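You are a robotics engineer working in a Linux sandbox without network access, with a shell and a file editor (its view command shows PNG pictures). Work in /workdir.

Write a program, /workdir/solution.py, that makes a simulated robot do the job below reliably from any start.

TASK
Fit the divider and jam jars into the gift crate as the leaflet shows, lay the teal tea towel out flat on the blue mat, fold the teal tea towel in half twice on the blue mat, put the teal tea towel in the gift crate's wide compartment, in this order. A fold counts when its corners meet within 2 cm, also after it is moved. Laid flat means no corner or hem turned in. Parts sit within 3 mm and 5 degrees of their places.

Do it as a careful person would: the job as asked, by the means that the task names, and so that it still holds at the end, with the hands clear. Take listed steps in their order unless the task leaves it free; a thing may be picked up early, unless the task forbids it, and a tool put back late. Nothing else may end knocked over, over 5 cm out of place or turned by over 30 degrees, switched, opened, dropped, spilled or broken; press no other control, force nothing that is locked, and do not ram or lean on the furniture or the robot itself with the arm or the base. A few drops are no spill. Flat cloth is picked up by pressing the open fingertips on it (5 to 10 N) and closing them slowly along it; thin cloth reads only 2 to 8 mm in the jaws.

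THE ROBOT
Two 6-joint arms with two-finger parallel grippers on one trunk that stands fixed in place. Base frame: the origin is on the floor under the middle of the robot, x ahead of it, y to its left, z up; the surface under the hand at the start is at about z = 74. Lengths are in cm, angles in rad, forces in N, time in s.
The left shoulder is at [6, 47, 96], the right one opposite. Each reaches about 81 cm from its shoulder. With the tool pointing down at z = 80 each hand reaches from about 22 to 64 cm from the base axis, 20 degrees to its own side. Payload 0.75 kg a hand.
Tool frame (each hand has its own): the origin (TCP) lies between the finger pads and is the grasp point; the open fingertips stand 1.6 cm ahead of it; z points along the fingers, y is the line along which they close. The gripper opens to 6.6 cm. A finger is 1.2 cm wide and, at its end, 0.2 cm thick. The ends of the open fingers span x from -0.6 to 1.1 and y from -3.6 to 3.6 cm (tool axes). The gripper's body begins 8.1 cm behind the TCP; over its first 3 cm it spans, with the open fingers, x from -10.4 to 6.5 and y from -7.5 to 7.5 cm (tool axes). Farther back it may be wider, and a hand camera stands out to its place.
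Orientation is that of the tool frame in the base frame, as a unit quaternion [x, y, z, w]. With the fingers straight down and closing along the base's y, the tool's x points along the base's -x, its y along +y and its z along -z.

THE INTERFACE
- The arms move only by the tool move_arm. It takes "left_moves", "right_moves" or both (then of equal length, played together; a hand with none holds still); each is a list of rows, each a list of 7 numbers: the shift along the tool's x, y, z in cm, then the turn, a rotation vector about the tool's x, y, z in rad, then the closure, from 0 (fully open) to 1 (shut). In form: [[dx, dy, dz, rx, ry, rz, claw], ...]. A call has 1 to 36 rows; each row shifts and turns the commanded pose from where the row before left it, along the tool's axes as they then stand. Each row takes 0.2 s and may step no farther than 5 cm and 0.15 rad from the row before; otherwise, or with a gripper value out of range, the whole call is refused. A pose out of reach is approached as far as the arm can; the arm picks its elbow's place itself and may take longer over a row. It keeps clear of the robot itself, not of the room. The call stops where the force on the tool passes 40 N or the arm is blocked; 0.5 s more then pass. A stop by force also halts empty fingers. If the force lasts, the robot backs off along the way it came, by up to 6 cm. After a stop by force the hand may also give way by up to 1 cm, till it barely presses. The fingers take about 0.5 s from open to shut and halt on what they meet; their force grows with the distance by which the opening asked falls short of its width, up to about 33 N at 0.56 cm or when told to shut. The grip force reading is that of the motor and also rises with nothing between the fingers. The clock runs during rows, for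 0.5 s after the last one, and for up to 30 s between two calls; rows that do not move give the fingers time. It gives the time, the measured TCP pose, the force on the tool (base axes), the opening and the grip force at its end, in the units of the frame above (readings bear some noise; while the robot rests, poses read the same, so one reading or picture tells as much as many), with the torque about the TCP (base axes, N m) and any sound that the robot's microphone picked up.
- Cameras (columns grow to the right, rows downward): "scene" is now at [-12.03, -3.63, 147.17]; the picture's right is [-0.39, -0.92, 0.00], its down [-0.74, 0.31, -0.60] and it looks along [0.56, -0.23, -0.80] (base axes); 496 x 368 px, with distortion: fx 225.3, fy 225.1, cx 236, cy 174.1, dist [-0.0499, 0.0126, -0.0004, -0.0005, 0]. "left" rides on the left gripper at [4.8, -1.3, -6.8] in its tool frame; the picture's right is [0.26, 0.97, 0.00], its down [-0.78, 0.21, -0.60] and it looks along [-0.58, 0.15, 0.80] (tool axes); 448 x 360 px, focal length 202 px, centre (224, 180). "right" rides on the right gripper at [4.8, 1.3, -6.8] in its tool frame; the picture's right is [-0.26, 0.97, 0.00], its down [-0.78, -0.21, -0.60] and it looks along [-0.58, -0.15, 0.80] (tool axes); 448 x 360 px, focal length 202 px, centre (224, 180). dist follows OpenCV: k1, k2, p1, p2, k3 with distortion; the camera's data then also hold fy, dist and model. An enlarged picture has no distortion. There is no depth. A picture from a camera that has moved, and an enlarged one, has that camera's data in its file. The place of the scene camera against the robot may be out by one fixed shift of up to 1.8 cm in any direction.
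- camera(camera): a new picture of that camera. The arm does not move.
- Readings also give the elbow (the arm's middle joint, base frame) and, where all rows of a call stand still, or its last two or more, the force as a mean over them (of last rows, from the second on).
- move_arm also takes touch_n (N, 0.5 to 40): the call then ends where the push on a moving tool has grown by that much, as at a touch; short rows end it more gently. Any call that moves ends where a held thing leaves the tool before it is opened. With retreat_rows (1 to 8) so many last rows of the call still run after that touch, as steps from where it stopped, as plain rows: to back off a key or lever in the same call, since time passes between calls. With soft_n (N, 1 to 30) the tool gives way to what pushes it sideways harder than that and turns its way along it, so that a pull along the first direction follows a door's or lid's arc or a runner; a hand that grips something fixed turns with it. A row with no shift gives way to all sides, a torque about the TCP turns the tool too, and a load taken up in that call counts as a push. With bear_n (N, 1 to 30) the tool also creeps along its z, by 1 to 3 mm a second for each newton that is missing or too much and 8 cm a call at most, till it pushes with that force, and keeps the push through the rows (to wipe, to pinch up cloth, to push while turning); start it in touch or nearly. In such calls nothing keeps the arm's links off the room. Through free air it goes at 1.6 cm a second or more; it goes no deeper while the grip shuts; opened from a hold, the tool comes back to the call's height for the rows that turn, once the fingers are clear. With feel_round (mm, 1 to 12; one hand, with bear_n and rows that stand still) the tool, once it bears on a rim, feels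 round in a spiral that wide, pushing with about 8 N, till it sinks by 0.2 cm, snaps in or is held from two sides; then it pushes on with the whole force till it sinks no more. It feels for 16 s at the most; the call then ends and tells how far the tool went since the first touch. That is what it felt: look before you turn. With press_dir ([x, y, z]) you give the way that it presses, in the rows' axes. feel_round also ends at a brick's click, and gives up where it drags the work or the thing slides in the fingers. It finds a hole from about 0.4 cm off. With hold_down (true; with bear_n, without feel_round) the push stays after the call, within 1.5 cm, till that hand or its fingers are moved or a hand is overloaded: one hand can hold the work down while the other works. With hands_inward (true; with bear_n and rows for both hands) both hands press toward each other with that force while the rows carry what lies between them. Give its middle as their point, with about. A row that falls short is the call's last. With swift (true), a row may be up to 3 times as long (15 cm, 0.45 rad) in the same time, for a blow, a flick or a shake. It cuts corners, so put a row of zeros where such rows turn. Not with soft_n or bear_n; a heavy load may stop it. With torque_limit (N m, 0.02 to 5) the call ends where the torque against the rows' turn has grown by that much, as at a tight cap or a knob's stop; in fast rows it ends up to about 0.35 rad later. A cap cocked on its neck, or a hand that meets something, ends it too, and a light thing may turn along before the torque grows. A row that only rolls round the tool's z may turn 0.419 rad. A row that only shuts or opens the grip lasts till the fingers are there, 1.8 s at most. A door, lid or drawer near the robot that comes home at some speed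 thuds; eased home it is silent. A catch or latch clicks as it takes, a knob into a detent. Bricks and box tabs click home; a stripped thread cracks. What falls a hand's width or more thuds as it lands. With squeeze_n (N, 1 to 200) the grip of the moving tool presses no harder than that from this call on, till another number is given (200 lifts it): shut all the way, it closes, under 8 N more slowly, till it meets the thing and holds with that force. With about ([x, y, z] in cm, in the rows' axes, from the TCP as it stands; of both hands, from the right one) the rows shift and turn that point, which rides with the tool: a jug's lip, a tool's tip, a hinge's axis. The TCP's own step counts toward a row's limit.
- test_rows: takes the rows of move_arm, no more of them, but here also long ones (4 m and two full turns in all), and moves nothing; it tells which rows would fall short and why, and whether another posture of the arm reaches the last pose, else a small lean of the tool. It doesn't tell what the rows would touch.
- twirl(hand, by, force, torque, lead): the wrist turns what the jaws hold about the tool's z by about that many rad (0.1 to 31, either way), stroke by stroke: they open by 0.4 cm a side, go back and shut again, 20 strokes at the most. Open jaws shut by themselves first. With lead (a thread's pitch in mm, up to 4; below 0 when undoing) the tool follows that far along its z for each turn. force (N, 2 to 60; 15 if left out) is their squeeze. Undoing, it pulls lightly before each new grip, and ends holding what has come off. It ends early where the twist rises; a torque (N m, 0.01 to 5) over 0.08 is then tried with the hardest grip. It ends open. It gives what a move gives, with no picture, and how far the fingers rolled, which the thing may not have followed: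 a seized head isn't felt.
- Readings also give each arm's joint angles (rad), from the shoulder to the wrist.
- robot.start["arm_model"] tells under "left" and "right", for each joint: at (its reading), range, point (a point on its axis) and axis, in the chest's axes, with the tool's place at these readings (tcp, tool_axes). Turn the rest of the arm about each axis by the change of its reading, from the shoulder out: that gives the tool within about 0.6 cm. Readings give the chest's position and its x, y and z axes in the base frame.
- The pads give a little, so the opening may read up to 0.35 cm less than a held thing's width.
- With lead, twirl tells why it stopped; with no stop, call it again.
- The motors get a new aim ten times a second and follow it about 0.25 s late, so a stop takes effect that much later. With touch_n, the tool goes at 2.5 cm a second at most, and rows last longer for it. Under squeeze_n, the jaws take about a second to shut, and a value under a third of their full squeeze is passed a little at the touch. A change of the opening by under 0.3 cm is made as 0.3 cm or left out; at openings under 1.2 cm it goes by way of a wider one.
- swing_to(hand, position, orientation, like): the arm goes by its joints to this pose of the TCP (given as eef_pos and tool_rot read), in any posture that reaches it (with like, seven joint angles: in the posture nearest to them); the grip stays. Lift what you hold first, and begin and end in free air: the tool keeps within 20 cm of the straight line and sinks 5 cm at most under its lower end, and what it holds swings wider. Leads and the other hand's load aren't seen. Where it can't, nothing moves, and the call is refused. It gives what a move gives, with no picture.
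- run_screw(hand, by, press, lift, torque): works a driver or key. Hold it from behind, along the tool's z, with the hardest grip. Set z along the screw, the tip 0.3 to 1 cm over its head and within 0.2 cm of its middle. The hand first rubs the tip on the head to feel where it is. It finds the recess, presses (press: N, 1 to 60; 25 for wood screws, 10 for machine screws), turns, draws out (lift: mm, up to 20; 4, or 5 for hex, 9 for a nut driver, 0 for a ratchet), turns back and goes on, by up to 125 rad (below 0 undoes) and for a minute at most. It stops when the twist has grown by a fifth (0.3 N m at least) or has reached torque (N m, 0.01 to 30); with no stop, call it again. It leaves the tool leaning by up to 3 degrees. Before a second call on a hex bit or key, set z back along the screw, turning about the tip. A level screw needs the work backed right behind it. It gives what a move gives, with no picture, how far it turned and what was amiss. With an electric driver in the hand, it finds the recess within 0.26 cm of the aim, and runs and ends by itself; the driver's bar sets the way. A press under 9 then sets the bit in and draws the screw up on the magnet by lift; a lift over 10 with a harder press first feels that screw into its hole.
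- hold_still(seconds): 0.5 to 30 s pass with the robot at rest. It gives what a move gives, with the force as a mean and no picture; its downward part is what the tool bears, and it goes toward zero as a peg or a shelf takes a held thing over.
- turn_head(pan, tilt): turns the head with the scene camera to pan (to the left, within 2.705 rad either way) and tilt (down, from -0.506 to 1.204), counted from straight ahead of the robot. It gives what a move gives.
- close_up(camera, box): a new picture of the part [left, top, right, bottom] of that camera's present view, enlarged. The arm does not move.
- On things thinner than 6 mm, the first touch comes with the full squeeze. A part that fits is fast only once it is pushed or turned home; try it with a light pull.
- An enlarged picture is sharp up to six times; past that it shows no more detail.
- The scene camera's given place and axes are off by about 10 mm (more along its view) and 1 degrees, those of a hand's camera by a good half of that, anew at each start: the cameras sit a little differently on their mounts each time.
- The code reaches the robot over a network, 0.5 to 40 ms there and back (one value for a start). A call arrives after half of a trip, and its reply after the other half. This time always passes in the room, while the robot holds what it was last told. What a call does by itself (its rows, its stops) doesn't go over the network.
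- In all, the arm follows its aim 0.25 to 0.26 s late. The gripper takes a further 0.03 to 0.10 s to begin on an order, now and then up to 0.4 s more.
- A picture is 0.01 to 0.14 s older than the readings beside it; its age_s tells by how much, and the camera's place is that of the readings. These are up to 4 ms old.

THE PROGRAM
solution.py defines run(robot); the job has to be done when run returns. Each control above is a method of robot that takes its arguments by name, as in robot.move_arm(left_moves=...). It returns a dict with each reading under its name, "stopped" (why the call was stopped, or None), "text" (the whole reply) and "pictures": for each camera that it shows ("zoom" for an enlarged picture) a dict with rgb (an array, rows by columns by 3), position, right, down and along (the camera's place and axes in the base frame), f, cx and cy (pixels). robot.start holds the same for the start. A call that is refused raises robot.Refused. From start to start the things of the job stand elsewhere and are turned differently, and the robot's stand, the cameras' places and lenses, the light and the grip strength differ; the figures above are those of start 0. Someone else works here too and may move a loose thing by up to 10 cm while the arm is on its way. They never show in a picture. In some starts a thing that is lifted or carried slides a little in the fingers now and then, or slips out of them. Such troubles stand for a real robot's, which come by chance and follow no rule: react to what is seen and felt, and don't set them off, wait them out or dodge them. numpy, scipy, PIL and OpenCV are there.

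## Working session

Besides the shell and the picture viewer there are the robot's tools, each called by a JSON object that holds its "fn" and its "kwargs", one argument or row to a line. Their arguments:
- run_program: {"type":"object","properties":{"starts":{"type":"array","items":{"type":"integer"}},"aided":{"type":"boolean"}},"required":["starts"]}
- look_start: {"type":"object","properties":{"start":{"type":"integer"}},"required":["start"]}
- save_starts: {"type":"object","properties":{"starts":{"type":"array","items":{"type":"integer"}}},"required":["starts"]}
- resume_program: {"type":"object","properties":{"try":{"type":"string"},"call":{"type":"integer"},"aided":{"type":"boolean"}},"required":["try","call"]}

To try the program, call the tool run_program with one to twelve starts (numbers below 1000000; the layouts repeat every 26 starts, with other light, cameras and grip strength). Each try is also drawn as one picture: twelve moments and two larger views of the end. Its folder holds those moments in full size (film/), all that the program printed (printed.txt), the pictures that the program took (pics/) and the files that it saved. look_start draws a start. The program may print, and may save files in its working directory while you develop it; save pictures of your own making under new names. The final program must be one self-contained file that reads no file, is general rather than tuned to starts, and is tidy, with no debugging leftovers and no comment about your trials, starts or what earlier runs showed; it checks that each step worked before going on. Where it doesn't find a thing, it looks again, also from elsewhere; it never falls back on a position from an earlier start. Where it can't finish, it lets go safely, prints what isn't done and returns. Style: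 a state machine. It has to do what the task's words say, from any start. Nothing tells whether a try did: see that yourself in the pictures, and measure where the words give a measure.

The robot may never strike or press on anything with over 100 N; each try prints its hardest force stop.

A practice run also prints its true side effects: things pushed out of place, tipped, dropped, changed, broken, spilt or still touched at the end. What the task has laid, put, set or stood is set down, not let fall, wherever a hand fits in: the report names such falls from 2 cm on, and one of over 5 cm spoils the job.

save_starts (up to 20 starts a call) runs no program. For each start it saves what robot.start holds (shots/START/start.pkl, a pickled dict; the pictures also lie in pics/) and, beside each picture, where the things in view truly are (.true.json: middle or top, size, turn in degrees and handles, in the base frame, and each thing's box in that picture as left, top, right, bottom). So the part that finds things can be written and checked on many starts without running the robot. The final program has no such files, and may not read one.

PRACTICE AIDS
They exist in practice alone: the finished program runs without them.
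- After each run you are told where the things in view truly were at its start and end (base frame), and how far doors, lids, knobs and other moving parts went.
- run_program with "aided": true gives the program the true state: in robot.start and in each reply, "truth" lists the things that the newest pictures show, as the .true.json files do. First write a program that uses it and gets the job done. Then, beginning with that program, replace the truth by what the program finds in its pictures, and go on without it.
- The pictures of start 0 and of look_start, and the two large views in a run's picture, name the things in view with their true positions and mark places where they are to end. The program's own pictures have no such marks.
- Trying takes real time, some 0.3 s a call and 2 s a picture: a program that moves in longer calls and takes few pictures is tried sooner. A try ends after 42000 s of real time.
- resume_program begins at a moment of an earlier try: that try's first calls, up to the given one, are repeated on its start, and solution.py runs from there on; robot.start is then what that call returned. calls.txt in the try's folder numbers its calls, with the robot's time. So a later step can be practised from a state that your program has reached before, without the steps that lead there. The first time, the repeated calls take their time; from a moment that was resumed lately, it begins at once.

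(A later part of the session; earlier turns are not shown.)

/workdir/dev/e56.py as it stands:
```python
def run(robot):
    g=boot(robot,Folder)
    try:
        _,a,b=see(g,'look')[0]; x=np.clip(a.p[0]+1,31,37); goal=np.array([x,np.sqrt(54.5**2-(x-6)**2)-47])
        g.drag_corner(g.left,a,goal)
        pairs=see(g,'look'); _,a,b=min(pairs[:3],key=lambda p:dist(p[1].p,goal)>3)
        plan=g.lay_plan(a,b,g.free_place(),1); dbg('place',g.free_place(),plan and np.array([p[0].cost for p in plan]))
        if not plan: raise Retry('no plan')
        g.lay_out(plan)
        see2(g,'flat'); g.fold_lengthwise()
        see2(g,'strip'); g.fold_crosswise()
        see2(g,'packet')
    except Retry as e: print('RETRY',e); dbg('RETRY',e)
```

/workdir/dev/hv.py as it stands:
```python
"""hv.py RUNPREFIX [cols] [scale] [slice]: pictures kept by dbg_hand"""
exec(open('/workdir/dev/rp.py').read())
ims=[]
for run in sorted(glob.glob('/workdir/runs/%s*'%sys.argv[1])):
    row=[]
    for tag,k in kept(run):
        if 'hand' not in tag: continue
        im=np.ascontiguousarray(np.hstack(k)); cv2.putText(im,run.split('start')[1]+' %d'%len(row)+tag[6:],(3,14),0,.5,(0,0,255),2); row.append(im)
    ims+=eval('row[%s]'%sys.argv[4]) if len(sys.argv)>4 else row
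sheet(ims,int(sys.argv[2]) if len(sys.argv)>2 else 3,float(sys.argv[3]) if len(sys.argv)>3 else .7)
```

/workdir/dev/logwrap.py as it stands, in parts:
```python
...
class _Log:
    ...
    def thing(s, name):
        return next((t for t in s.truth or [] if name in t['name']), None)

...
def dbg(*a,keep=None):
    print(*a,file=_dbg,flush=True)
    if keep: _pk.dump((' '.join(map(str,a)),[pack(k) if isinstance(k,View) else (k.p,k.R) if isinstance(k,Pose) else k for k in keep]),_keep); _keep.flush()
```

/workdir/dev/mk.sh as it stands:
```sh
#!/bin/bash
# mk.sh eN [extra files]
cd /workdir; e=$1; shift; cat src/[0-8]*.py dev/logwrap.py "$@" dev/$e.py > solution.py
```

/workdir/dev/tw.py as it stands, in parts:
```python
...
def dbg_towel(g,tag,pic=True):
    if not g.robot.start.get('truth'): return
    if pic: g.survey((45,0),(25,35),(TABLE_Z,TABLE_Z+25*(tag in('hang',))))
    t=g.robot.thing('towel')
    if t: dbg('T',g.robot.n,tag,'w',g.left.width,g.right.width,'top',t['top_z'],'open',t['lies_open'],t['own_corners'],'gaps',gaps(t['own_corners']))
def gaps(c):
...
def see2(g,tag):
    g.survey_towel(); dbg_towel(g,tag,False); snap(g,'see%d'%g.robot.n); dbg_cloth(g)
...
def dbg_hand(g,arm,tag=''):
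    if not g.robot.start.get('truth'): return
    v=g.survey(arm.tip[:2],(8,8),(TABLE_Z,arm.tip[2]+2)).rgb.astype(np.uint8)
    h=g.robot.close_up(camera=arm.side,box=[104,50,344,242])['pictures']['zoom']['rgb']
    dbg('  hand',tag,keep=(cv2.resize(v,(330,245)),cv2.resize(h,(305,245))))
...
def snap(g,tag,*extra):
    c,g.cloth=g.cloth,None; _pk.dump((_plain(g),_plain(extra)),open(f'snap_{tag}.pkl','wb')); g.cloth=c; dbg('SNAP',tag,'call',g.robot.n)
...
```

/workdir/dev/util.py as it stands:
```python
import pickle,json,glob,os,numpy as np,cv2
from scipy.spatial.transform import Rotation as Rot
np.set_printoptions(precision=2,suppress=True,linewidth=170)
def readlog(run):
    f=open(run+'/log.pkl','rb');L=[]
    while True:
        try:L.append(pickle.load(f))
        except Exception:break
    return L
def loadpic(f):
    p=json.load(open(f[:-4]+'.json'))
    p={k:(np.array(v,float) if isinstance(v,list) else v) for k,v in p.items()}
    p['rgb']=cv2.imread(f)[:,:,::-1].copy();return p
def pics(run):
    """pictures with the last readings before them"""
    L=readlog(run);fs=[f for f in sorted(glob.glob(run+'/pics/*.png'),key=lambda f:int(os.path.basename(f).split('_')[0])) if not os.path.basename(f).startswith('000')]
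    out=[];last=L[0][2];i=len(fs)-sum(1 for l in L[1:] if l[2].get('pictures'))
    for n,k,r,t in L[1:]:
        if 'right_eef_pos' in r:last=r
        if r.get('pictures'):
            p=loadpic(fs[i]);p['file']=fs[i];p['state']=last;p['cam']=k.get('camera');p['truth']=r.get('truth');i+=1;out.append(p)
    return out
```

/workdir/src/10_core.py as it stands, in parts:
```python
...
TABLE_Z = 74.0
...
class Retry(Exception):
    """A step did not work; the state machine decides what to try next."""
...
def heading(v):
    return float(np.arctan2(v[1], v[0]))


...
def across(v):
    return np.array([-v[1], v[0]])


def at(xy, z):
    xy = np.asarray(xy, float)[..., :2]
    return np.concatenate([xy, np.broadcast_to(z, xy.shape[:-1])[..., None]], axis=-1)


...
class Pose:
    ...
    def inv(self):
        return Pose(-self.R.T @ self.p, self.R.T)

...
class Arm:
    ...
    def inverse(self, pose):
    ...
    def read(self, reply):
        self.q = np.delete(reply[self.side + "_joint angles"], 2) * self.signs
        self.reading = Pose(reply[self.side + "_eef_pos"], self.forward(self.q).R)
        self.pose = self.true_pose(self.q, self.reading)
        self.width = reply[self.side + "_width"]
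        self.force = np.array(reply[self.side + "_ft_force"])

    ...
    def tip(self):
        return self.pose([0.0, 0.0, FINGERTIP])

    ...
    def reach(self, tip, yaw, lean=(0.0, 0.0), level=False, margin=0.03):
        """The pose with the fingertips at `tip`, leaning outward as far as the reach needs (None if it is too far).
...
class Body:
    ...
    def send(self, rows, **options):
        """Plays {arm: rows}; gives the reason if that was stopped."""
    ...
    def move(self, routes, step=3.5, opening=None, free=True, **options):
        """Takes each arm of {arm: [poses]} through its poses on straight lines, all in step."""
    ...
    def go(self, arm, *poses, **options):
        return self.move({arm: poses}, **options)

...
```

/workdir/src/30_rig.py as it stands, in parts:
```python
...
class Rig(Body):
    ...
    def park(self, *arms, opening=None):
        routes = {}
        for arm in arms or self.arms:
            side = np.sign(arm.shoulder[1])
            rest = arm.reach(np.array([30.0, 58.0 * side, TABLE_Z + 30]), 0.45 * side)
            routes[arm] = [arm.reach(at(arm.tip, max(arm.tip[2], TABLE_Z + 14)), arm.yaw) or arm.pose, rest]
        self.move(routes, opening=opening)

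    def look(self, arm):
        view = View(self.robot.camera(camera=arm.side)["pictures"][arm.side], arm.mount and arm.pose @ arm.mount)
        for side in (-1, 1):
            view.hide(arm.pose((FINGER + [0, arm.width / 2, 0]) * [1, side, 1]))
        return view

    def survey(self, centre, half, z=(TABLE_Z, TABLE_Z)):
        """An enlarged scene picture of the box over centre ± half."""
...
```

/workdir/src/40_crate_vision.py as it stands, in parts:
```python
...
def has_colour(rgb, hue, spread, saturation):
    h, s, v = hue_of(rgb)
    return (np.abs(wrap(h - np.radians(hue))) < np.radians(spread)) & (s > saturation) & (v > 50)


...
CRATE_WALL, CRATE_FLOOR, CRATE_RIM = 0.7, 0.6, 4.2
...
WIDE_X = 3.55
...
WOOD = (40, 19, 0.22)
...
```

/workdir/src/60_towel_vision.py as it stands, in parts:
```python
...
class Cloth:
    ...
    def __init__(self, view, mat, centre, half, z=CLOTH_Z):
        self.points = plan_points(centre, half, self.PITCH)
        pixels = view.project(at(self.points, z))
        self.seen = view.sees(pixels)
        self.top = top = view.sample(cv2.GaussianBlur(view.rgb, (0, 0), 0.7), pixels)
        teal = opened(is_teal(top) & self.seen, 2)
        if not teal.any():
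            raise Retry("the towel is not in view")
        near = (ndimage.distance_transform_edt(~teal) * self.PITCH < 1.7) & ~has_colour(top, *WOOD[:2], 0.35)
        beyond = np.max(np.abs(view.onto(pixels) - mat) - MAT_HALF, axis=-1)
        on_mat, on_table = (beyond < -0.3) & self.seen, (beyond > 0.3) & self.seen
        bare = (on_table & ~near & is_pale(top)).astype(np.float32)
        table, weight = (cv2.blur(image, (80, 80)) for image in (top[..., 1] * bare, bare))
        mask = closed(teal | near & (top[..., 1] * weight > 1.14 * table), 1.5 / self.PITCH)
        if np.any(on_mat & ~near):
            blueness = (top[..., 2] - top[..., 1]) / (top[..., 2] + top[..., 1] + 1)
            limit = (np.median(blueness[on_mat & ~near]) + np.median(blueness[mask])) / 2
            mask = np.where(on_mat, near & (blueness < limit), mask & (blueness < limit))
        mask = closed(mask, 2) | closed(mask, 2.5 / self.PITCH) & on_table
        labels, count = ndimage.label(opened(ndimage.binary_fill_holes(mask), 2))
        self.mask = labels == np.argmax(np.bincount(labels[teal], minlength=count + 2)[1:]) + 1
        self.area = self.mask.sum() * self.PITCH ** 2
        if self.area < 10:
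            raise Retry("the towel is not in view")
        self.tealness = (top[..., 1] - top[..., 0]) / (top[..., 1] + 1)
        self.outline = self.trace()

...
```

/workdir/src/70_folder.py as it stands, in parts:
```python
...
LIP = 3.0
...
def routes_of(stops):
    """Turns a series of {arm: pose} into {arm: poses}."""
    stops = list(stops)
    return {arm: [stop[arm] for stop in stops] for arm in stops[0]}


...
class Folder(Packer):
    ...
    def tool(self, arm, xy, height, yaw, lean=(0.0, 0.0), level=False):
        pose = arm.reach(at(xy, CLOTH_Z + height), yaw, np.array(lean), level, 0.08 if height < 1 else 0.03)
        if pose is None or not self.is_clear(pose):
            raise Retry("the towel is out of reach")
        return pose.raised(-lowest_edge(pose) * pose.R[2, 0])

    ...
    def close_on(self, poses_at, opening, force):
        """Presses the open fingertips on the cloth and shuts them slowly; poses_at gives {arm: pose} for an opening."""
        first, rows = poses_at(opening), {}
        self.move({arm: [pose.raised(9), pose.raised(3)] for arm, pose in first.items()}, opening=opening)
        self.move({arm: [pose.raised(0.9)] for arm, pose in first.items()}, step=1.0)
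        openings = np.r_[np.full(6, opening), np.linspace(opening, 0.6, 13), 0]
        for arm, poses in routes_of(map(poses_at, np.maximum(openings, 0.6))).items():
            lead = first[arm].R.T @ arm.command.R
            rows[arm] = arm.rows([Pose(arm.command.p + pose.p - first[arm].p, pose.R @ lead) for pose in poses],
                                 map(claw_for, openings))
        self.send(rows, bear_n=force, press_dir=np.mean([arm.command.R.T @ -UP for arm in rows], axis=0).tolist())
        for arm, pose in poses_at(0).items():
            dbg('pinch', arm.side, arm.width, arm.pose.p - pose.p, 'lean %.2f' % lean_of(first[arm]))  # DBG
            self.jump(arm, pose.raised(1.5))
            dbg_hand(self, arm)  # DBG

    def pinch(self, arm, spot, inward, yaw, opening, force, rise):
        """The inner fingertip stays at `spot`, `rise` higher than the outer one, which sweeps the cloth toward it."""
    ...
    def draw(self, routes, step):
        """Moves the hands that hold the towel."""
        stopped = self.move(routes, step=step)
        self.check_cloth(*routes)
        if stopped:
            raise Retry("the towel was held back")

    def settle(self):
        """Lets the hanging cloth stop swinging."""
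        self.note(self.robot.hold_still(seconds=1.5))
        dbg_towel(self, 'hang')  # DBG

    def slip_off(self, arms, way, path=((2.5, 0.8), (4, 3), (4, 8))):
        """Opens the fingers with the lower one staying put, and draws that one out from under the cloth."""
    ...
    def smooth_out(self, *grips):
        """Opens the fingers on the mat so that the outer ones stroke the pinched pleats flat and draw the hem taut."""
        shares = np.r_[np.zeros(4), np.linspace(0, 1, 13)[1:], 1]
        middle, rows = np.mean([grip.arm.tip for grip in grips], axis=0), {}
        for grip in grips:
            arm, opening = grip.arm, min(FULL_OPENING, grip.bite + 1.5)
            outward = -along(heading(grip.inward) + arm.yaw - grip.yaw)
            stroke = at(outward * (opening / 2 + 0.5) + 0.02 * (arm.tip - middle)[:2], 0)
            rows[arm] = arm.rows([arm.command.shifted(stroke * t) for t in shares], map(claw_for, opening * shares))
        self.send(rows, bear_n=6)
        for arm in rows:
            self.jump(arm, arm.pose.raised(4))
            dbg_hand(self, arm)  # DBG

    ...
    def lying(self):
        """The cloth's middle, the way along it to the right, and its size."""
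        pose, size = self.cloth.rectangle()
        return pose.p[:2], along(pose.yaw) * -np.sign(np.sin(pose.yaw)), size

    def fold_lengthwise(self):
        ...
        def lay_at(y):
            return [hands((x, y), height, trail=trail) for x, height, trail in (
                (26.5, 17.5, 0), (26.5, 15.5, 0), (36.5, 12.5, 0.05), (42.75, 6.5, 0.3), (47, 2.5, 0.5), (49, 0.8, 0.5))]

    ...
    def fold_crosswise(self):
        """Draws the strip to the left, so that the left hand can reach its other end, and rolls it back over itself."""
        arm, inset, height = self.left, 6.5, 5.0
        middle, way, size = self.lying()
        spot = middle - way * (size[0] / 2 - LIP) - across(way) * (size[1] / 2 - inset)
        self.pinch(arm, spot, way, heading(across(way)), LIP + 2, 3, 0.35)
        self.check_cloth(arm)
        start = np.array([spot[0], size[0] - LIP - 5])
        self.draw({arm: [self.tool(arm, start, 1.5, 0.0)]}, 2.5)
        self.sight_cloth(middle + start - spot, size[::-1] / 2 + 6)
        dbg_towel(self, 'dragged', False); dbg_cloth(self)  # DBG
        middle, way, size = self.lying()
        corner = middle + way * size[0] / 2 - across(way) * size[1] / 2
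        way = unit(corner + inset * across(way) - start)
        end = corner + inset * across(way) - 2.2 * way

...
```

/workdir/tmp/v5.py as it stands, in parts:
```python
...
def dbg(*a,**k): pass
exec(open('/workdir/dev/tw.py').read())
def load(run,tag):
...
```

View /workdir/tmp/m.png

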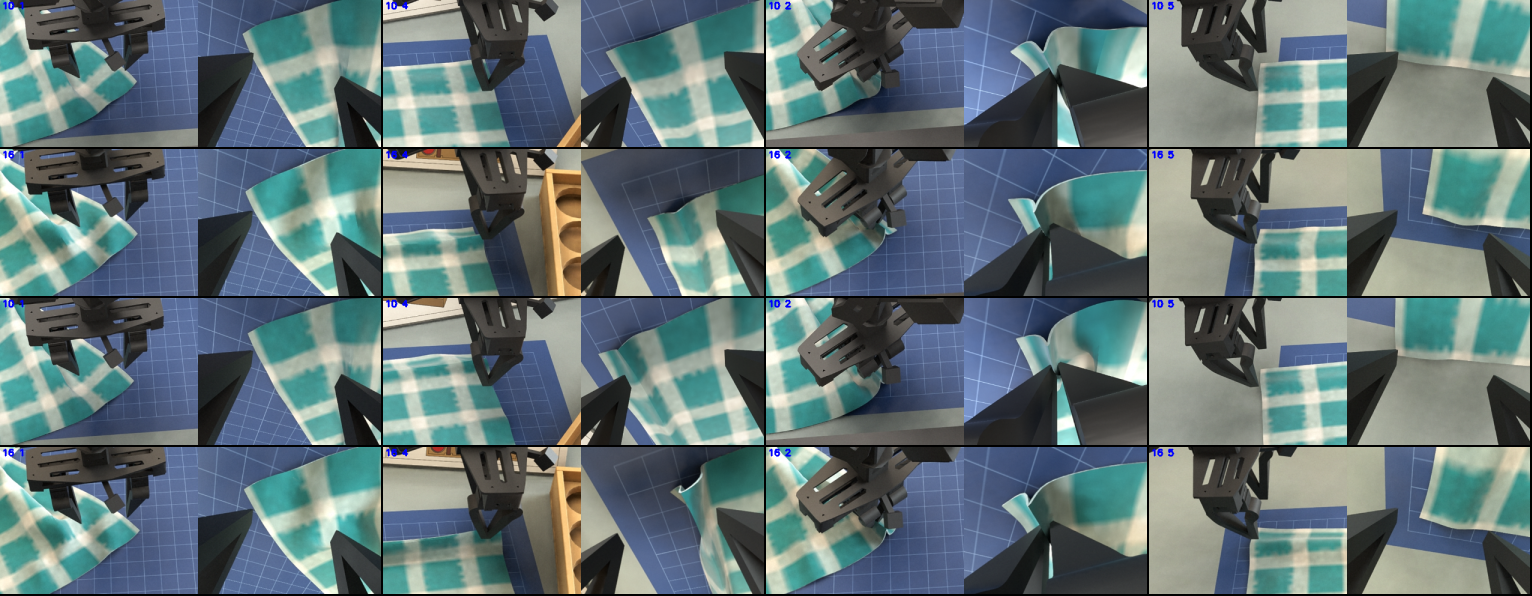

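```bash
cd /workdir && python3 - <<'EOF'
import sys,glob; sys.path.insert(0,'dev')
from util import readlog
import numpy as np
for run in ['105_start6','105_start10','106_start6','106_start10']:
    L=readlog('runs/'+run); t0=0; print(run)
    for i,(n,k,r,t) in enumerate(L):
        if n=='move_arm' and 'bear_n' in k:
            for s in('left','right'):
                if s+'_moves' in k and k[s+'_moves'][-1][6]>.9:
                    nx=[l[2] for l in L[i+1:i+8] if 'left_width' in l[2]]
                    print(' ',i,s,len(k[s+'_moves']),'dt %.1f'%(r['time_s']-t0),r[s+'_width'],r[s+'_finger_force'],[(x[s+'_width'],x[s+'_finger_force']) for x in nx[:3]],np.round(6.6*(1-np.array(k[s+'_moves'])[-4:,6]),2),np.abs(k[s+'_moves'][-1][:6]).max())
        if 'time_s' in r: t0=r['time_s']
print(L[65][2]['text'])
EOF
```

```text
105_start6
  51 left 23 dt 5.1 0.26 18.3 [(0.23, 17.9), (0.23, 18.0), (5.45, 0.1)] [0.29 0.   0.   0.  ] 0.0
  65 right 23 dt 5.1 0.23 26.2 [(0.23, 25.7), (0.23, 25.6), (0.23, 26.3)] [0.32 0.   0.   0.  ] 0.0
  71 left 23 dt 5.1 0.23 26.3 [(0.23, 26.2), (0.23, 26.1), (0.23, 26.7)] [0.32 0.   0.   0.  ] 0.0
  92 left 23 dt 6.8 0.03 0.1 [(0.0, 20.6), (0.0, 20.3), (0.0, 20.5)] [0.36 0.   0.   0.  ] 0.0
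  92 right 23 dt 6.8 0.33 1.2 [(0.26, 26.1), (0.26, 25.5), (0.26, 25.5)] [0.36 0.   0.   0.  ] 0.0
  93 left 3 dt 2.1 0.0 20.6 [(0.0, 20.3), (0.0, 20.5)] [0. 0. 0.] 0.0
  93 right 3 dt 2.1 0.26 26.1 [(0.26, 25.5), (0.26, 25.5)] [0. 0. 0.] 0.0
105_start10
  51 left 23 dt 5.2 0.24 22.3 [(0.24, 21.5), (0.24, 21.4), (5.4, 0.1)] [0.29 0.   0.   0.  ] 0.0
  65 right 23 dt 5.2 0.24 33.3 [(0.24, 33.0), (0.24, 33.1), (0.24, 33.1)] [0.32 0.   0.   0.  ] 0.0
  71 left 23 dt 5.2 0.24 33.2 [(0.24, 32.6), (0.21, 33.5), (0.21, 32.8)] [0.32 0.   0.   0.  ] 0.0
  92 left 23 dt 5.1 0.33 0.5 [(0.24, 32.9), (0.24, 32.9), (0.24, 33.0)] [0.36 0.   0.   0.  ] 0.0
  92 right 23 dt 5.1 0.33 2.8 [(0.24, 32.8), (0.24, 33.0), (0.24, 33.0)] [0.36 0.   0.   0.  ] 0.0
  93 left 3 dt 2.2 0.24 32.9 [(0.24, 32.9), (0.24, 33.0), (0.24, 33.0)] [0. 0. 0.] 0.0
  93 right 3 dt 2.2 0.24 32.8 [(0.24, 33.0), (0.24, 33.0), (0.24, 32.6)] [0. 0. 0.] 0.0
  112 left 23 dt 5.2 0.87 6.4 [(0.12, 32.9), (0.12, 32.5), (0.12, 33.2)] [0.36 0.   0.   0.  ] 0.0
106_start6
  51 left 20 dt 4.9 0.23 26.1 [(0.23, 25.9), (0.23, 26.0), (5.45, 0.1)] [1.17 0.88 0.6  0.  ] 0.0
  65 right 20 dt 9.3 0.26 9.6 [(0.26, 9.9), (0.26, 9.8), (0.26, 10.2)] [1.25 0.92 0.6  0.  ] 0.0
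  71 left 20 dt 9.3 0.26 7.4 [(0.26, 6.6), (0.26, 6.4), (0.26, 6.5)] [1.25 0.92 0.6  0.  ] 0.0
  92 left 20 dt 7.7 0.26 26.0 [(0.23, 25.7), (0.23, 26.1), (0.23, 26.2)] [1.33 0.97 0.6  0.  ] 0.0
  92 right 20 dt 7.7 0.26 26.2 [(0.26, 26.0), (0.26, 25.3), (0.26, 26.2)] [1.33 0.97 0.6  0.  ] 0.0
  111 left 20 dt 9.3 0.82 10.8 [(0.23, 26.3), (0.23, 26.1), (0.23, 25.8)] [1.33 0.97 0.6  0.  ] 0.0
106_start10
  51 left 20 dt 9.4 0.27 16.7 [(0.24, 16.9), (0.24, 16.1), (5.49, 0.1)] [1.17 0.88 0.6  0.  ] 0.0
  65 right 20 dt 9.3 0.27 6.1 [(0.27, 6.4), (0.27, 6.2), (0.27, 6.2)] [1.25 0.92 0.6  0.  ] 0.0
  71 left 20 dt 9.3 0.27 7.6 [(0.27, 8.2), (0.27, 7.4), (0.27, 8.3)] [1.25 0.92 0.6  0.  ] 0.0
  92 left 20 dt 9.8 0.51 6.2 [(0.24, 33.4), (0.24, 33.0), (0.24, 33.1)] [1.33 0.97 0.6  0.  ] 0.0
  92 right 20 dt 9.8 0.42 4.7 [(0.42, 4.0), (0.24, 32.7), (0.24, 33.4)] [1.33 0.97 0.6  0.  ] 0.0
  111 left 20 dt 9.4 0.81 15.5 [(0.24, 32.6), (0.24, 32.8), (0.21, 33.3)] [1.33 0.97 0.6  0.  ] 0.0
time_s: 119.4
left_eef_pos: [29.73, 58.3, 105.25]
left_tool_rot: [-0.186, 0.982, 0.016, -0.009]
left_ft_force: [-8.2, -4.3, -8.3]
left_torque: [0.12, -0.36, 0.02]
left_width: 5.55
left_finger_force: 0.0
left_joint angles: [-0.417, -0.311, 0.0, 1.92, -0.037, 1.543, -0.044]
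left_elbow: [2.8, 45.61, 126.42]
right_eef_pos: [30.22, 5.31, 75.77]
right_tool_rot: [-0.323, 0.942, 0.044, 0.076]
right_ft_force: [-3.5, -14.4, 10.4]
right_torque: [-0.05, -0.06, 0.09]
right_width: 0.27
right_finger_force: 6.1
right_joint angles: [1.155, 0.93, 0.0, 1.117, -0.065, 0.929, 0.529]
right_elbow: [17.12, -21.68, 109.21]
right joints allow a turn about the tool's z of: [2.443, -3.491]
chest position: [0.0, -0.01, 96.0]
chest axes: [[1.0, 0.0, 0.0001], [0.0, 1.0, 0.0001], [-0.0001, -0.0001, 1.0]]
head pan, tilt: [-0.051, 0.901]
```

```bash
cd /workdir && python3 - <<'EOF'
p='src/70_folder.py'; s=open(p).read()
s=s.replace('''        openings = np.r_[np.full(6, opening), np.linspace(opening, 0.6, 13), 0]
        for arm, poses in routes_of(map(poses_at, np.maximum(openings, 0.6))).items():''','''        openings = opening * np.r_[np.ones(7), np.linspace(1, 0, 15)[1:], 0, 0]
        for arm, poses in routes_of(map(poses_at, openings)).items():''')
s=s.replace("self.send(rows, bear_n=6)","self.send(rows, bear_n=4)")
s=s.replace("(26.5, 17.5, 0), (26.5, 15.5, 0), (36.5, 12.5, 0.05), (42.75, 6.5, 0.3), (47, 2.5, 0.5), (49, 0.8, 0.5))]","(24, 17.5, 0), (24, 15.5, 0), (32.5, 12.5, 0.05), (38.75, 6.5, 0.3), (43, 2.5, 0.5), (45, 0.8, 0.5))]")
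s=s.replace("start = np.array([spot[0], size[0] - LIP - 5])","start = np.array([spot[0], size[0] - LIP - 4])")
s+='''
    # -- stowing

    def stow_plan(self, yaw, offset):
        """Tool poses that lay the hanging towel along the wide compartment, and the way they lead. The towel's middle
        hangs `offset` cm toward the tool's yaw from the fingers."""
        arm, plans = self.right, []
        for side, facing in itertools.product((-1, 1), repeat=2):
            way = side * self.crate.R[:2, 1]
            try:
                poses = [self.tool(arm, self.crate([WIDE_X - facing * offset, side * y, 0]), CRATE_FLOOR + height,
                                   heading(facing * self.crate.R[:2, 0]), -trail * way) for y, height, trail in (
                    (-14, 30, 0), (-14, 23, 0), (-10.5, 19, 0), (-8, 17, 0), (-1, 9.5, 0.1), (6, 3, 0.2), (8, 1.2, 0.2))]
            except Retry:
                continue
            plans.append((abs(arm.inverse(poses[0])[5]) + 2 * (side == facing), poses, way))
        if not plans:
            raise Retry("the wide compartment is out of reach")
        return min(plans, key=lambda plan: plan[0])[1:]

    def stow(self):
        arm, inset = self.right, 6.0
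        middle, way, size = self.lying()
        spot, yaw = middle + way * (size[0] / 2 - LIP) - across(way) * (size[1] / 2 - inset), heading(across(way))
        (hang, *lay), onward = self.stow_plan(yaw, size[1] / 2 - inset)
        self.pinch(arm, spot, -way, yaw, LIP + 2, 5, 0.5)
        dbg_towel(self, 'held'); snap(self, 'held', spot, way, yaw, size[1] / 2 - inset)  # DBG
        self.draw({arm: [*(self.tool(arm, spot - back * way, height, yaw) for back, height in ((0, 4), (3, 12), (10, 22), (10, 30))),
                         hang]}, 1.5)
        self.settle()
        self.draw({arm: lay}, 1.2)
        dbg_towel(self, 'down'); dbg_hand(self, arm)  # DBG
        self.slip_off([arm], onward)
'''
open(p,'w').write(s)
p='src/60_towel_vision.py'; s=open(p).read()
s=s.replace('''        near = (ndimage.distance_transform_edt(~teal) * self.PITCH < 1.7) & ~has_colour(top, *WOOD[:2], 0.35)
''','')
s=s.replace('''        bare = (on_table''','''        near = ndimage.distance_transform_edt(~teal) * self.PITCH < np.where(on_mat, 2.8, 1.7)
        near &= ~has_colour(top, *WOOD[:2], 0.35)
        bare = (on_table''')
open(p,'w').write(s)
p='src/30_rig.py'; s=open(p).read()
s=s.replace('''        routes = {}
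        for arm in arms or self.arms:
            side = np.sign(arm.shoulder[1])
            rest = arm.reach(np.array([30.0, 58.0 * side, TABLE_Z + 30]), 0.45 * side)
            routes[arm] = [arm.reach(at(arm.tip, max(arm.tip[2], TABLE_Z + 14)), arm.yaw) or arm.pose, rest]
        self.move(routes, opening=opening)
''','''        def route(arm):
            side = np.sign(arm.shoulder[1])
            return [arm.reach(at(arm.tip, max(arm.tip[2], TABLE_Z + 14)), arm.yaw) or arm.pose,
                    arm.reach(np.array([30.0, 58.0 * side, TABLE_Z + 30]), 0.45 * side)]

        for step in (3.5, 2.0, 1.5):
            if not self.move({arm: route(arm) for arm in arms or self.arms}, step, opening):
                return
''')
open(p,'w').write(s)
p='dev/tw.py'; s=open(p).read()
s=s.replace("g.survey((45,0),(25,35),(TABLE_Z,TABLE_Z+25*(tag in('hang',))))","g.survey(*(((45,0),(25,35)) if g.right.tip[1]>-30 or g.right.width>1 else (g.crate.p[:2],(20,20))),(TABLE_Z,TABLE_Z+25*(tag in('hang',))))")
s=s.replace("'open',t['lies_open'],","'open',t['lies_open'],'mid',t['middle'][:2],")
s+='''
def dbg_crate(g):
    v=g.survey(g.crate.p[:2],(18,18),(TABLE_Z,TABLE_Z+7)); dbg_towel(g,'stowed',False)
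    R=g.right; c=g.crate([WIDE_X,0,0]); g.go(R,R.reach(at(c[:2]-[8,0],TABLE_Z+22),0,(-.3,0)),opening=6.6); h=g.look(R)
    dbg('  hand','crate',keep=(cv2.resize(v.rgb.astype(np.uint8),(330,245)),cv2.resize(h.rgb.astype(np.uint8),(305,245)))); dbg('  crateviews',keep=(v,h,g.crate))
    t=g.robot.thing('towel')
    if t: dbg('T local',g.crate.inv()(np.array(t['own_corners']+[t['middle']])).round(1).tolist(),t.get('size'))
'''
open(p,'w').write(s)
p='dev/e56.py'; s=open(p).read()
s=s.replace("see2(g,'packet')","see2(g,'packet'); g.stow(); g.park(); dbg_crate(g)")
open(p,'w').write(s)
EOF
python3 - <<'EOF'
import sys; sys.path.insert(0,'/workdir/dev')
from util import readlog
L=readlog('/workdir/runs/106_start10'); print([t for t in L[-1][2]['truth'] if 'towel' in t['name']])
EOF
```

```text
[{'name': 'teal tea towel', 'centre': [41.4, 4.8, 74.3], 'corners': [[50.0, 16.2, 74.1], [33.1, 16.2, 74.7], [33.3, -5.6, 74.3], [50.1, -5.9, 74.7]], 'top_z': 75.7, 'own_corners': [[34.0, -5.4, 74.9], [33.9, -6.2, 74.8], [33.3, -5.6, 74.3], [33.7, -5.6, 74.1]], 'lies_open': 0.26}]
```

```bash
cd /workdir && sed -i "s/'mid',t\['middle'\]\[:2\],/*(['box',t['corners']] if t['lies_open']<.33 else []),/; s/t\['own_corners'\]+\[t\['middle'\]\]/t['own_corners']+t['corners']/; s/,t.get('size'))/)/" dev/tw.py && bash dev/mk.sh e56 dev/tw.py; python3 -m py_compile solution.py; cat dev/s.sh
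```

```text
#!/bin/bash
# s.sh RUNPREFIX pattern
for d in /workdir/runs/$1*; do echo == ${d##*/}; grep -E "${2:-pinch|STOP|RETRY|^T|place|rect}" $d/dbg.txt | sed -E 's/np.float64//g; s/, 74\.[0-2]\]/]/g; s/, /,/g' | cut -c1-${3:-140}; done
```

{"fn": "run_program", "kwargs": {
  "starts": [6,9,16,10],
  "aided": true
}}

```text
start 6: the program ran to its end; ended at 267 s after 150 calls; force stops 0; side effects: none; picture: runs/107_start6/film.png
truly, at the start (base frame, cm): crate divider middle [43.1, -50.1, 77.0], turned 58.0 degrees; strawberry jam jar middle [45.6, -37.7, 78.0], turned 58.0 degrees; quince jam jar middle [38.5, -40.9, 78.0], turned 58.0 degrees; gooseberry jam jar middle [53.2, -42.6, 78.0], turned 58.0 degrees; rhubarb jam jar middle [53.3, -50.4, 78.0], turned 58.0 degrees; blackberry jam jar middle [45.9, -45.6, 78.0], turned 58.0 degrees; teal tea towel middle [46.9, 21.2, 75.5], its own corners [[56.6, 5.7, 74.1], [67.7, 18.8, 74.1], [27.4, 21.1, 74.1], [35.4, 11.0, 74.1]], 37% lying open; blue mat top [45.0, -7.0, 74.0], turned -90.0 degrees; gift crate's wide compartment top [46.3, -45.0, 74.6], turned 58.0 degrees; gift crate middle [44.4, -48.0, 76.1], turned 58.0 degrees
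truly, at the end (base frame, cm): crate divider middle [47.2, -54.0, 76.7], turned 59.0 degrees; strawberry jam jar middle [50.3, -40.0, 78.0], turned 59.0 degrees; quince jam jar middle [43.3, -43.3, 78.0], turned 59.0 degrees; gooseberry jam jar middle [58.1, -44.7, 78.0], turned 59.0 degrees; rhubarb jam jar middle [60.2, -53.4, 78.0], turned 79.0 degrees; blackberry jam jar middle [50.6, -46.1, 76.8], turned 42.0 degrees; teal tea towel middle [47.0, -50.0, 78.7], its own corners [[52.9, -57.2, 78.7], [55.6, -57.1, 78.2], [56.2, -58.0, 76.6], [56.1, -57.8, 76.4]], 20% lying open; blue mat top [45.0, -7.0, 74.0], turned -90.0 degrees; gift crate's wide compartment top [51.4, -47.3, 74.6], turned 59.0 degrees; gift crate middle [49.5, -50.4, 76.1], turned 59.0 degrees

start 9: the program ran to its end; ended at 263 s after 150 calls; force stops 0; side effects: none; picture: runs/107_start9/film.png
truly, at the start (base frame, cm): crate divider middle [49.2, -46.9, 77.0], turned 24.0 degrees; strawberry jam jar middle [58.2, -38.0, 78.0], turned 24.0 degrees; quince jam jar middle [50.5, -36.7, 78.0], turned 24.0 degrees; gooseberry jam jar middle [61.8, -46.2, 78.0], turned 24.0 degrees; rhubarb jam jar middle [57.6, -52.8, 78.0], turned 24.0 degrees; blackberry jam jar middle [54.1, -44.8, 78.0], turned 24.0 degrees; teal tea towel middle [41.4, 19.9, 75.4], its own corners [[53.7, 6.3, 74.1], [62.3, 21.1, 74.1], [22.2, 16.3, 74.1], [31.5, 7.5, 74.1]], 37% lying open; blue mat top [45.0, -7.0, 74.0], turned -90.0 degrees; gift crate's wide compartment top [54.8, -44.5, 74.6], turned 24.0 degrees; gift crate middle [51.5, -45.9, 76.1], turned 24.0 degrees
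truly, at the end (base frame, cm): crate divider middle [48.2, -48.2, 76.7], turned 25.0 degrees; strawberry jam jar middle [58.7, -38.4, 78.0], turned 25.0 degrees; quince jam jar middle [51.0, -37.2, 78.0], turned 25.0 degrees; gooseberry jam jar middle [62.5, -46.6, 78.0], turned 25.0 degrees; rhubarb jam jar middle [60.9, -54.7, 78.0], turned 33.0 degrees; blackberry jam jar middle [54.7, -45.2, 78.0], turned 25.0 degrees; teal tea towel middle [51.4, -44.6, 79.2], its own corners [[54.2, -58.2, 77.1], [55.8, -56.3, 74.7], [55.4, -53.2, 74.8], [53.5, -55.4, 75.9]], 22% lying open; blue mat top [45.0, -7.0, 74.0], turned -90.0 degrees; gift crate's wide compartment top [55.4, -44.9, 74.6], turned 25.0 degrees; gift crate middle [52.1, -46.4, 76.1], turned 25.0 degrees; jam gift leaflet middle [83.7, -27.0, 87.3], turned -93.0 degrees

start 16: the program ran to its end; ended at 267 s after 151 calls; force stops 0; side effects: none; picture: runs/107_start16/film.png
truly, at the start (base frame, cm): crate divider middle [47.0, -41.7, 77.0], turned -99.0 degrees; strawberry jam jar middle [49.7, -54.1, 78.0], turned -99.0 degrees; quince jam jar middle [54.9, -48.3, 78.0], turned -99.0 degrees; gooseberry jam jar middle [40.8, -52.7, 78.0], turned -99.0 degrees; rhubarb jam jar middle [37.5, -45.7, 78.0], turned -99.0 degrees; blackberry jam jar middle [46.2, -47.0, 78.0], turned -99.0 degrees; teal tea towel middle [42.2, 23.7, 75.5], its own corners [[54.1, 9.9, 74.1], [63.2, 24.4, 74.1], [23.0, 20.7, 74.1], [32.5, 12.0, 74.1]], 37% lying open; blue mat top [40.0, -2.0, 74.0], turned -90.0 degrees; gift crate's wide compartment top [46.1, -47.7, 74.6], turned -99.0 degrees; gift crate middle [46.6, -44.2, 76.1], turned -99.0 degrees
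truly, at the end (base frame, cm): crate divider middle [47.0, -41.7, 77.0], turned -99.0 degrees; strawberry jam jar middle [54.0, -57.1, 78.0], turned -119.0 degrees; quince jam jar middle [55.1, -48.1, 78.0], turned -97.0 degrees; gooseberry jam jar middle [40.8, -52.7, 78.0], turned -99.0 degrees; rhubarb jam jar middle [37.5, -45.7, 78.0], turned -99.0 degrees; blackberry jam jar middle [46.2, -47.0, 78.0], turned -99.0 degrees; teal tea towel middle [45.4, -50.8, 79.1], its own corners [[51.6, -55.9, 79.6], [54.8, -54.5, 76.8], [53.8, -54.6, 75.8], [51.8, -56.5, 77.7]], 20% lying open; blue mat top [40.0, -2.0, 74.0], turned -90.0 degrees; gift crate middle [46.6, -44.2, 76.1], turned -99.0 degrees

start 10: the program ran to its end; ended at 264 s after 151 calls; force stops 0; side effects: none; picture: runs/107_start10/film.png
truly, at the start (base frame, cm): crate divider middle [47.2, -48.4, 77.0], turned 140.0 degrees; strawberry jam jar middle [35.3, -44.3, 78.0], turned 140.0 degrees; quince jam jar middle [37.5, -51.7, 78.0], turned 140.0 degrees; gooseberry jam jar middle [41.1, -37.4, 78.0], turned 140.0 degrees; rhubarb jam jar middle [48.8, -38.3, 78.0], turned 140.0 degrees; blackberry jam jar middle [43.2, -45.0, 78.0], turned 140.0 degrees; teal tea towel middle [44.0, 22.9, 75.5], its own corners [[47.5, 5.0, 74.1], [62.6, 13.2, 74.1], [25.8, 29.9, 74.1], [29.7, 17.5, 74.1]], 37% lying open; blue mat top [45.0, -7.0, 74.0], turned -90.0 degrees; gift crate's wide compartment top [42.6, -44.5, 74.6], turned 140.0 degrees; gift crate middle [45.3, -46.8, 76.1], turned 140.0 degrees
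truly, at the end (base frame, cm): crate divider middle [47.2, -48.4, 77.0], turned 140.0 degrees; strawberry jam jar middle [31.0, -46.5, 78.0], turned 105.0 degrees; quince jam jar middle [37.6, -52.6, 78.0], turned 145.0 degrees; gooseberry jam jar middle [41.1, -37.4, 78.0], turned 140.0 degrees; rhubarb jam jar middle [48.8, -38.3, 78.0], turned 140.0 degrees; blackberry jam jar middle [43.2, -45.0, 78.0], turned 140.0 degrees; teal tea towel middle [42.0, -40.4, 79.2], its own corners [[33.0, -45.1, 78.6], [32.9, -45.2, 78.7], [33.2, -47.4, 77.2], [38.0, -28.1, 75.7]], 25% lying open; blue mat top [45.0, -7.0, 74.0], turned -90.0 degrees; gift crate middle [45.3, -46.8, 76.1], turned 140.0 degrees
```

```bash
cd /workdir && bash dev/s.sh 107 '^T.*(flat|strip|packet|held|stowed|local)|^T 1[3-9]|RETRY|STOP' 250; python3 dev/hv.py 107 3 0.8 -3:
```

```text
== 107_start10
T 89 flat w 6.03 5.97 top 75.4 open 0.95 [[60.1,18.3],[27.4,16.3],[33.3,-28.3],[64.8,-25.1]] gaps []
STOP stopped in row 18 (left hand): the held thing left the tool; the commanded pose is now the measured one [0.9,1.02]
T 109 strip w 2.52 2.46 top 75.7 open 0.52 [[30.0,20.7],[29.6,20.5],[31.8,-24.7,74.3],[28.4,-24.0]] gaps [0.5,3.5]
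T 130 packet w 2.46 2.46 top 76.1 open 0.26 box [[45.0,16.1,74.9],[28.5,16.8,74.4],[27.3,-5.7],[44.4,-6.5,75.3]] [[28.4,-5.9,74.4],[28.2,-6.1],[30.5,-6.2,74.3],[27.3,-5.7]] gaps [0.3,3.2,1.2,2.3,2.1,1.0]
T 137 held w 2.46 0.33 top 78.4 open 0.25 box [[28.3,14.9,76.0],[26.9,-4.8],[43.8,-6.5,75.5],[44.9,15.7,75.1]] [[29.8,-3.4,78.3],[28.8,-3.8,77.7],[31.5,-3.5,76.4],[26.9,-4.8]] gaps [1.2,5.3,5.3,3.0,2.6,4.2]
T 141 hang w 2.46 0.33 top 106.9 open 0.11 box [[47.6,-24.4,79.3],[38.2,-31.7,77.8],[52.7,-39.6,94.3],[57.5,-37.2,84.4]] [[46.0,-29.1,106.8],[45.5,-28.3,106.3],[47.3,-30.5,105.4],[38.2,-31.7,77.8]] gaps [1.1,3.0,2.4]
T 143 down w 2.46 0.33 top 84.6 open 0.24 box [[43.0,-25.3,76.2],[33.3,-47.5,76.9],[43.1,-51.7,77.1],[48.0,-25.3,77.2]] [[33.2,-45.9,79.2],[32.8,-45.2,78.8],[33.3,-47.5,76.9],[38.1,-28.3,75.5]] gaps [0.9,3.0,2.8]
T 149 stowed w 2.46 2.49 top 84.6 open 0.25 box [[42.9,-25.3,76.2],[33.5,-48.2,77.6],[43.1,-51.7,77.0],[47.9,-25.4,76.9]] [[33.0,-45.1,78.6],[32.9,-45.2,78.7],[33.2,-47.4,77.2],[38.0,-28.1,75.7]] gaps [0.2,2.7,2.7]
T local [[10.3,6.3,4.6],[10.3,6.5,4.7],[8.7,8.0,3.2],[17.4,-9.9,1.7],[15.5,-15.2,2.2],[7.9,8.4,3.6],[-1.7,4.9,3.0],[11.6,-18.3,2.9]]
== 107_start16
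T 89 flat w 6.0 5.97 top 75.5 open 0.96 [[57.8,20.4],[25.2,20.1],[26.5,-25.2],[58.5,-22.7]] gaps []
STOP stopped in row 20 (left hand): the held thing left the tool; the commanded pose is now the measured one [0.35,0.34]
T 109 strip w 2.52 2.48 top 75.5 open 0.54 [[28.7,21.2],[32.1,20.8,74.3],[32.6,-24.5,74.4],[29.4,-24.0,74.4]] gaps [3.4,3.2]
T 130 packet w 2.46 2.48 top 75.7 open 0.28 box [[27.2,17.9],[26.6,-4.6],[44.9,-5.5,74.3],[45.3,16.9]] [[27.2,-4.6,74.7],[30.4,-4.8,74.4],[29.9,-5.0,74.3],[26.6,-4.6]] gaps [3.2,3.3,0.8,0.5,2.8,3.8]
T 137 held w 2.46 0.47 top 77.5 open 0.27 box [[45.0,16.6],[27.0,17.3],[27.4,-4.5,75.0],[44.2,-5.9,74.6]] [[27.3,-3.2,77.3],[30.7,-2.6,77.2],[30.2,-2.5,76.5],[27.4,-4.5,75.0]] gaps [3.5,3.8,2.6,0.9,3.1,4.4]
T 141 hang w 2.46 0.47 top 106.7 open 0.09 box [[32.5,-39.2,84.1],[26.6,-56.6,85.4],[29.5,-56.9,87.0],[37.6,-42.4,91.3]] [[31.8,-54.2,106.6],[31.4,-50.8,106.4],[31.4,-51.3,105.7],[33.0,-54.4,104.8]] gaps [3.4,3.6,2.2,0.9,3.1,4.3]
T 143 down w 2.46 0.41 top 82.9 open 0.2 box [[51.0,-42.3,81.0],[35.1,-43.3,82.4],[36.8,-60.7,77.7],[51.7,-57.5,75.2]] [[50.5,-55.2,78.4],[53.8,-54.4,77.5],[53.6,-54.6,76.8],[51.7,-56.9,77.0]] gaps [3.5,3.0,2.5,0.8,3.5,3.3]
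T 149 stowed w 2.46 2.51 top 82.9 open 0.2 box [[50.7,-42.4,80.8],[35.2,-43.3,82.4],[36.5,-60.8,77.7],[54.8,-54.5,76.8]] [[51.6,-55.9,79.6],[54.8,-54.5,76.8],[53.8,-54.6,75.8],[51.8,-56.5,77.7]] gaps [4.5,3.3,2.0,1.4,4.6,3.7]
T local [[10.5,7.6,5.6],[8.7,10.6,2.8],[8.9,9.6,1.8],[11.1,7.9,3.7],[-2.7,4.7,6.8],[0.5,-10.5,8.4],[17.6,-6.6,3.7],[8.7,10.6,2.8]]
== 107_start6
T 89 flat w 6.01 6.01 top 75.7 open 0.97 [[63.0,18.6],[29.6,15.8],[33.9,-28.9],[64.8,-25.1]] gaps []
T 108 strip w 2.51 2.48 top 75.5 open 0.51 [[30.6,19.7],[30.4,19.5],[30.2,-25.8],[30.4,-26.0]] gaps [0.3,0.3]
T 129 packet w 2.48 2.48 top 75.8 open 0.27 box [[46.1,16.9],[29.2,16.8,74.6],[29.8,-5.5],[46.4,-5.5]] [[30.3,-5.4,74.7],[30.1,-5.5,74.5],[29.6,-5.3],[29.8,-5.5]] gaps [0.3,0.3,0.8,0.6,0.9,0.5]
T 136 held w 2.48 0.46 top 77.6 open 0.25 box [[46.0,17.0,74.5],[29.1,16.3,75.2],[30.2,-3.9,75.7],[45.8,-5.2,75.1]] [[30.3,-3.0,77.5],[30.1,-3.1,77.1],[29.7,-3.2,76.3],[30.2,-3.9,75.7]] gaps [0.5,1.0,2.0,0.9,1.4,1.6]
T 140 hang w 2.48 0.4 top 106.6 open 0.07 box [[35.3,-31.5,85.1],[26.8,-46.2,85.7],[29.4,-47.4,87.1],[39.7,-36.2,93.8]] [[29.4,-44.1,106.3],[29.6,-44.1,106.6],[29.5,-44.6,105.7],[30.8,-44.9,105.2]] gaps [0.4,1.4,2.0,1.0,0.8,2.0]
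T 142 down w 2.48 0.36 top 84.4 open 0.2 box [[37.3,-37.8,82.1],[33.8,-53.1,76.7],[53.0,-56.4,77.9],[55.3,-46.2,76.8]] [[49.0,-55.4,79.0],[52.0,-56.2,78.9],[53.0,-56.4,77.9],[53.1,-56.1,76.9]] gaps [3.1,1.0,4.7,1.4,4.3,2.3]
T 148 stowed w 2.48 2.54 top 83.2 open 0.2 box [[38.6,-40.0,82.7],[36.5,-55.8,78.5],[56.2,-58.0,76.6],[57.6,-47.0,75.7]] [[52.9,-57.2,78.7],[55.6,-57.1,78.2],[56.2,-58.0,76.6],[56.1,-57.8,76.4]] gaps [2.7,0.3,4.0,1.9,4.0,2.0]
T local [[-2.9,-12.5,4.8],[-1.3,-14.7,4.3],[-1.8,-15.7,2.7],[-1.7,-15.5,2.5],[4.0,8.8,8.8],[-10.5,2.1,4.6],[-1.8,-15.7,2.7],[8.3,-11.0,1.8]]
== 107_start9
T 89 flat w 5.95 6.02 top 77.1 open 0.89 [[62.4,19.9],[29.1,15.8],[36.2,-28.9],[62.9,-24.4,74.5]] gaps []
T 108 strip w 2.55 2.48 top 75.5 open 0.55 [[28.1,20.4],[31.3,20.3,74.3],[32.1,-25.0,74.3],[28.8,-24.8]] gaps [3.2,3.3]
T 129 packet w 2.52 2.48 top 75.8 open 0.28 box [[27.1,17.8],[25.8,-4.4],[44.0,-5.9],[45.0,16.5]] [[26.5,-4.4,74.3],[29.3,-4.9,74.4],[29.1,-4.7,74.3],[25.8,-4.4]] gaps [2.8,3.3,0.7,0.3,2.6,3.5]
T 136 held w 2.52 0.45 top 77.9 open 0.27 box [[27.1,17.9,74.5],[27.0,-3.8,75.1],[43.9,-5.5,74.5],[45.0,16.6,74.7]] [[26.9,-2.9,77.5],[29.7,-2.2,77.8],[29.5,-2.1,76.1],[27.0,-3.8,75.1]] gaps [2.9,3.2,2.6,1.7,3.1,4.1]
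T 140 hang w 2.52 0.42 top 106.8 open 0.08 box [[51.9,-25.3,82.8],[38.5,-37.2,85.5],[40.5,-38.9,86.4],[54.8,-30.0,89.5]] [[40.8,-33.6,106.7],[44.0,-33.7,106.8],[43.8,-34.0,104.9],[40.7,-35.0,104.6]] gaps [3.2,3.3,2.5,1.9,3.5,4.2]
T 142 down w 2.52 0.24 top 84.6 open 0.23 box [[52.5,-30.2,79.7],[38.2,-40.8,78.6],[51.4,-55.4,78.1],[59.9,-50.3,79.8]] [[51.0,-54.4,79.6],[53.7,-53.8,78.9],[54.6,-52.0,75.3],[52.5,-54.2,76.2]] gaps [2.9,3.2,3.7,4.1,6.1,3.0]
T 148 stowed w 2.52 2.48 top 82.6 open 0.22 box [[52.4,-31.5,81.3],[39.0,-42.6,79.2],[54.2,-58.2,77.1],[59.7,-50.1,76.1]] [[54.2,-58.2,77.1],[55.8,-56.3,74.7],[55.4,-53.2,74.8],[53.5,-55.4,75.9]] gaps [3.5,3.1,3.1,3.1,5.6,2.7]
T local [[-2.2,-12.4,3.1],[-0.0,-11.3,0.7],[0.9,-8.3,0.8],[-1.7,-9.5,1.9],[6.9,12.8,7.3],[-9.8,8.1,5.2],[-2.2,-12.4,3.1],[6.1,-7.2,2.1]]
```

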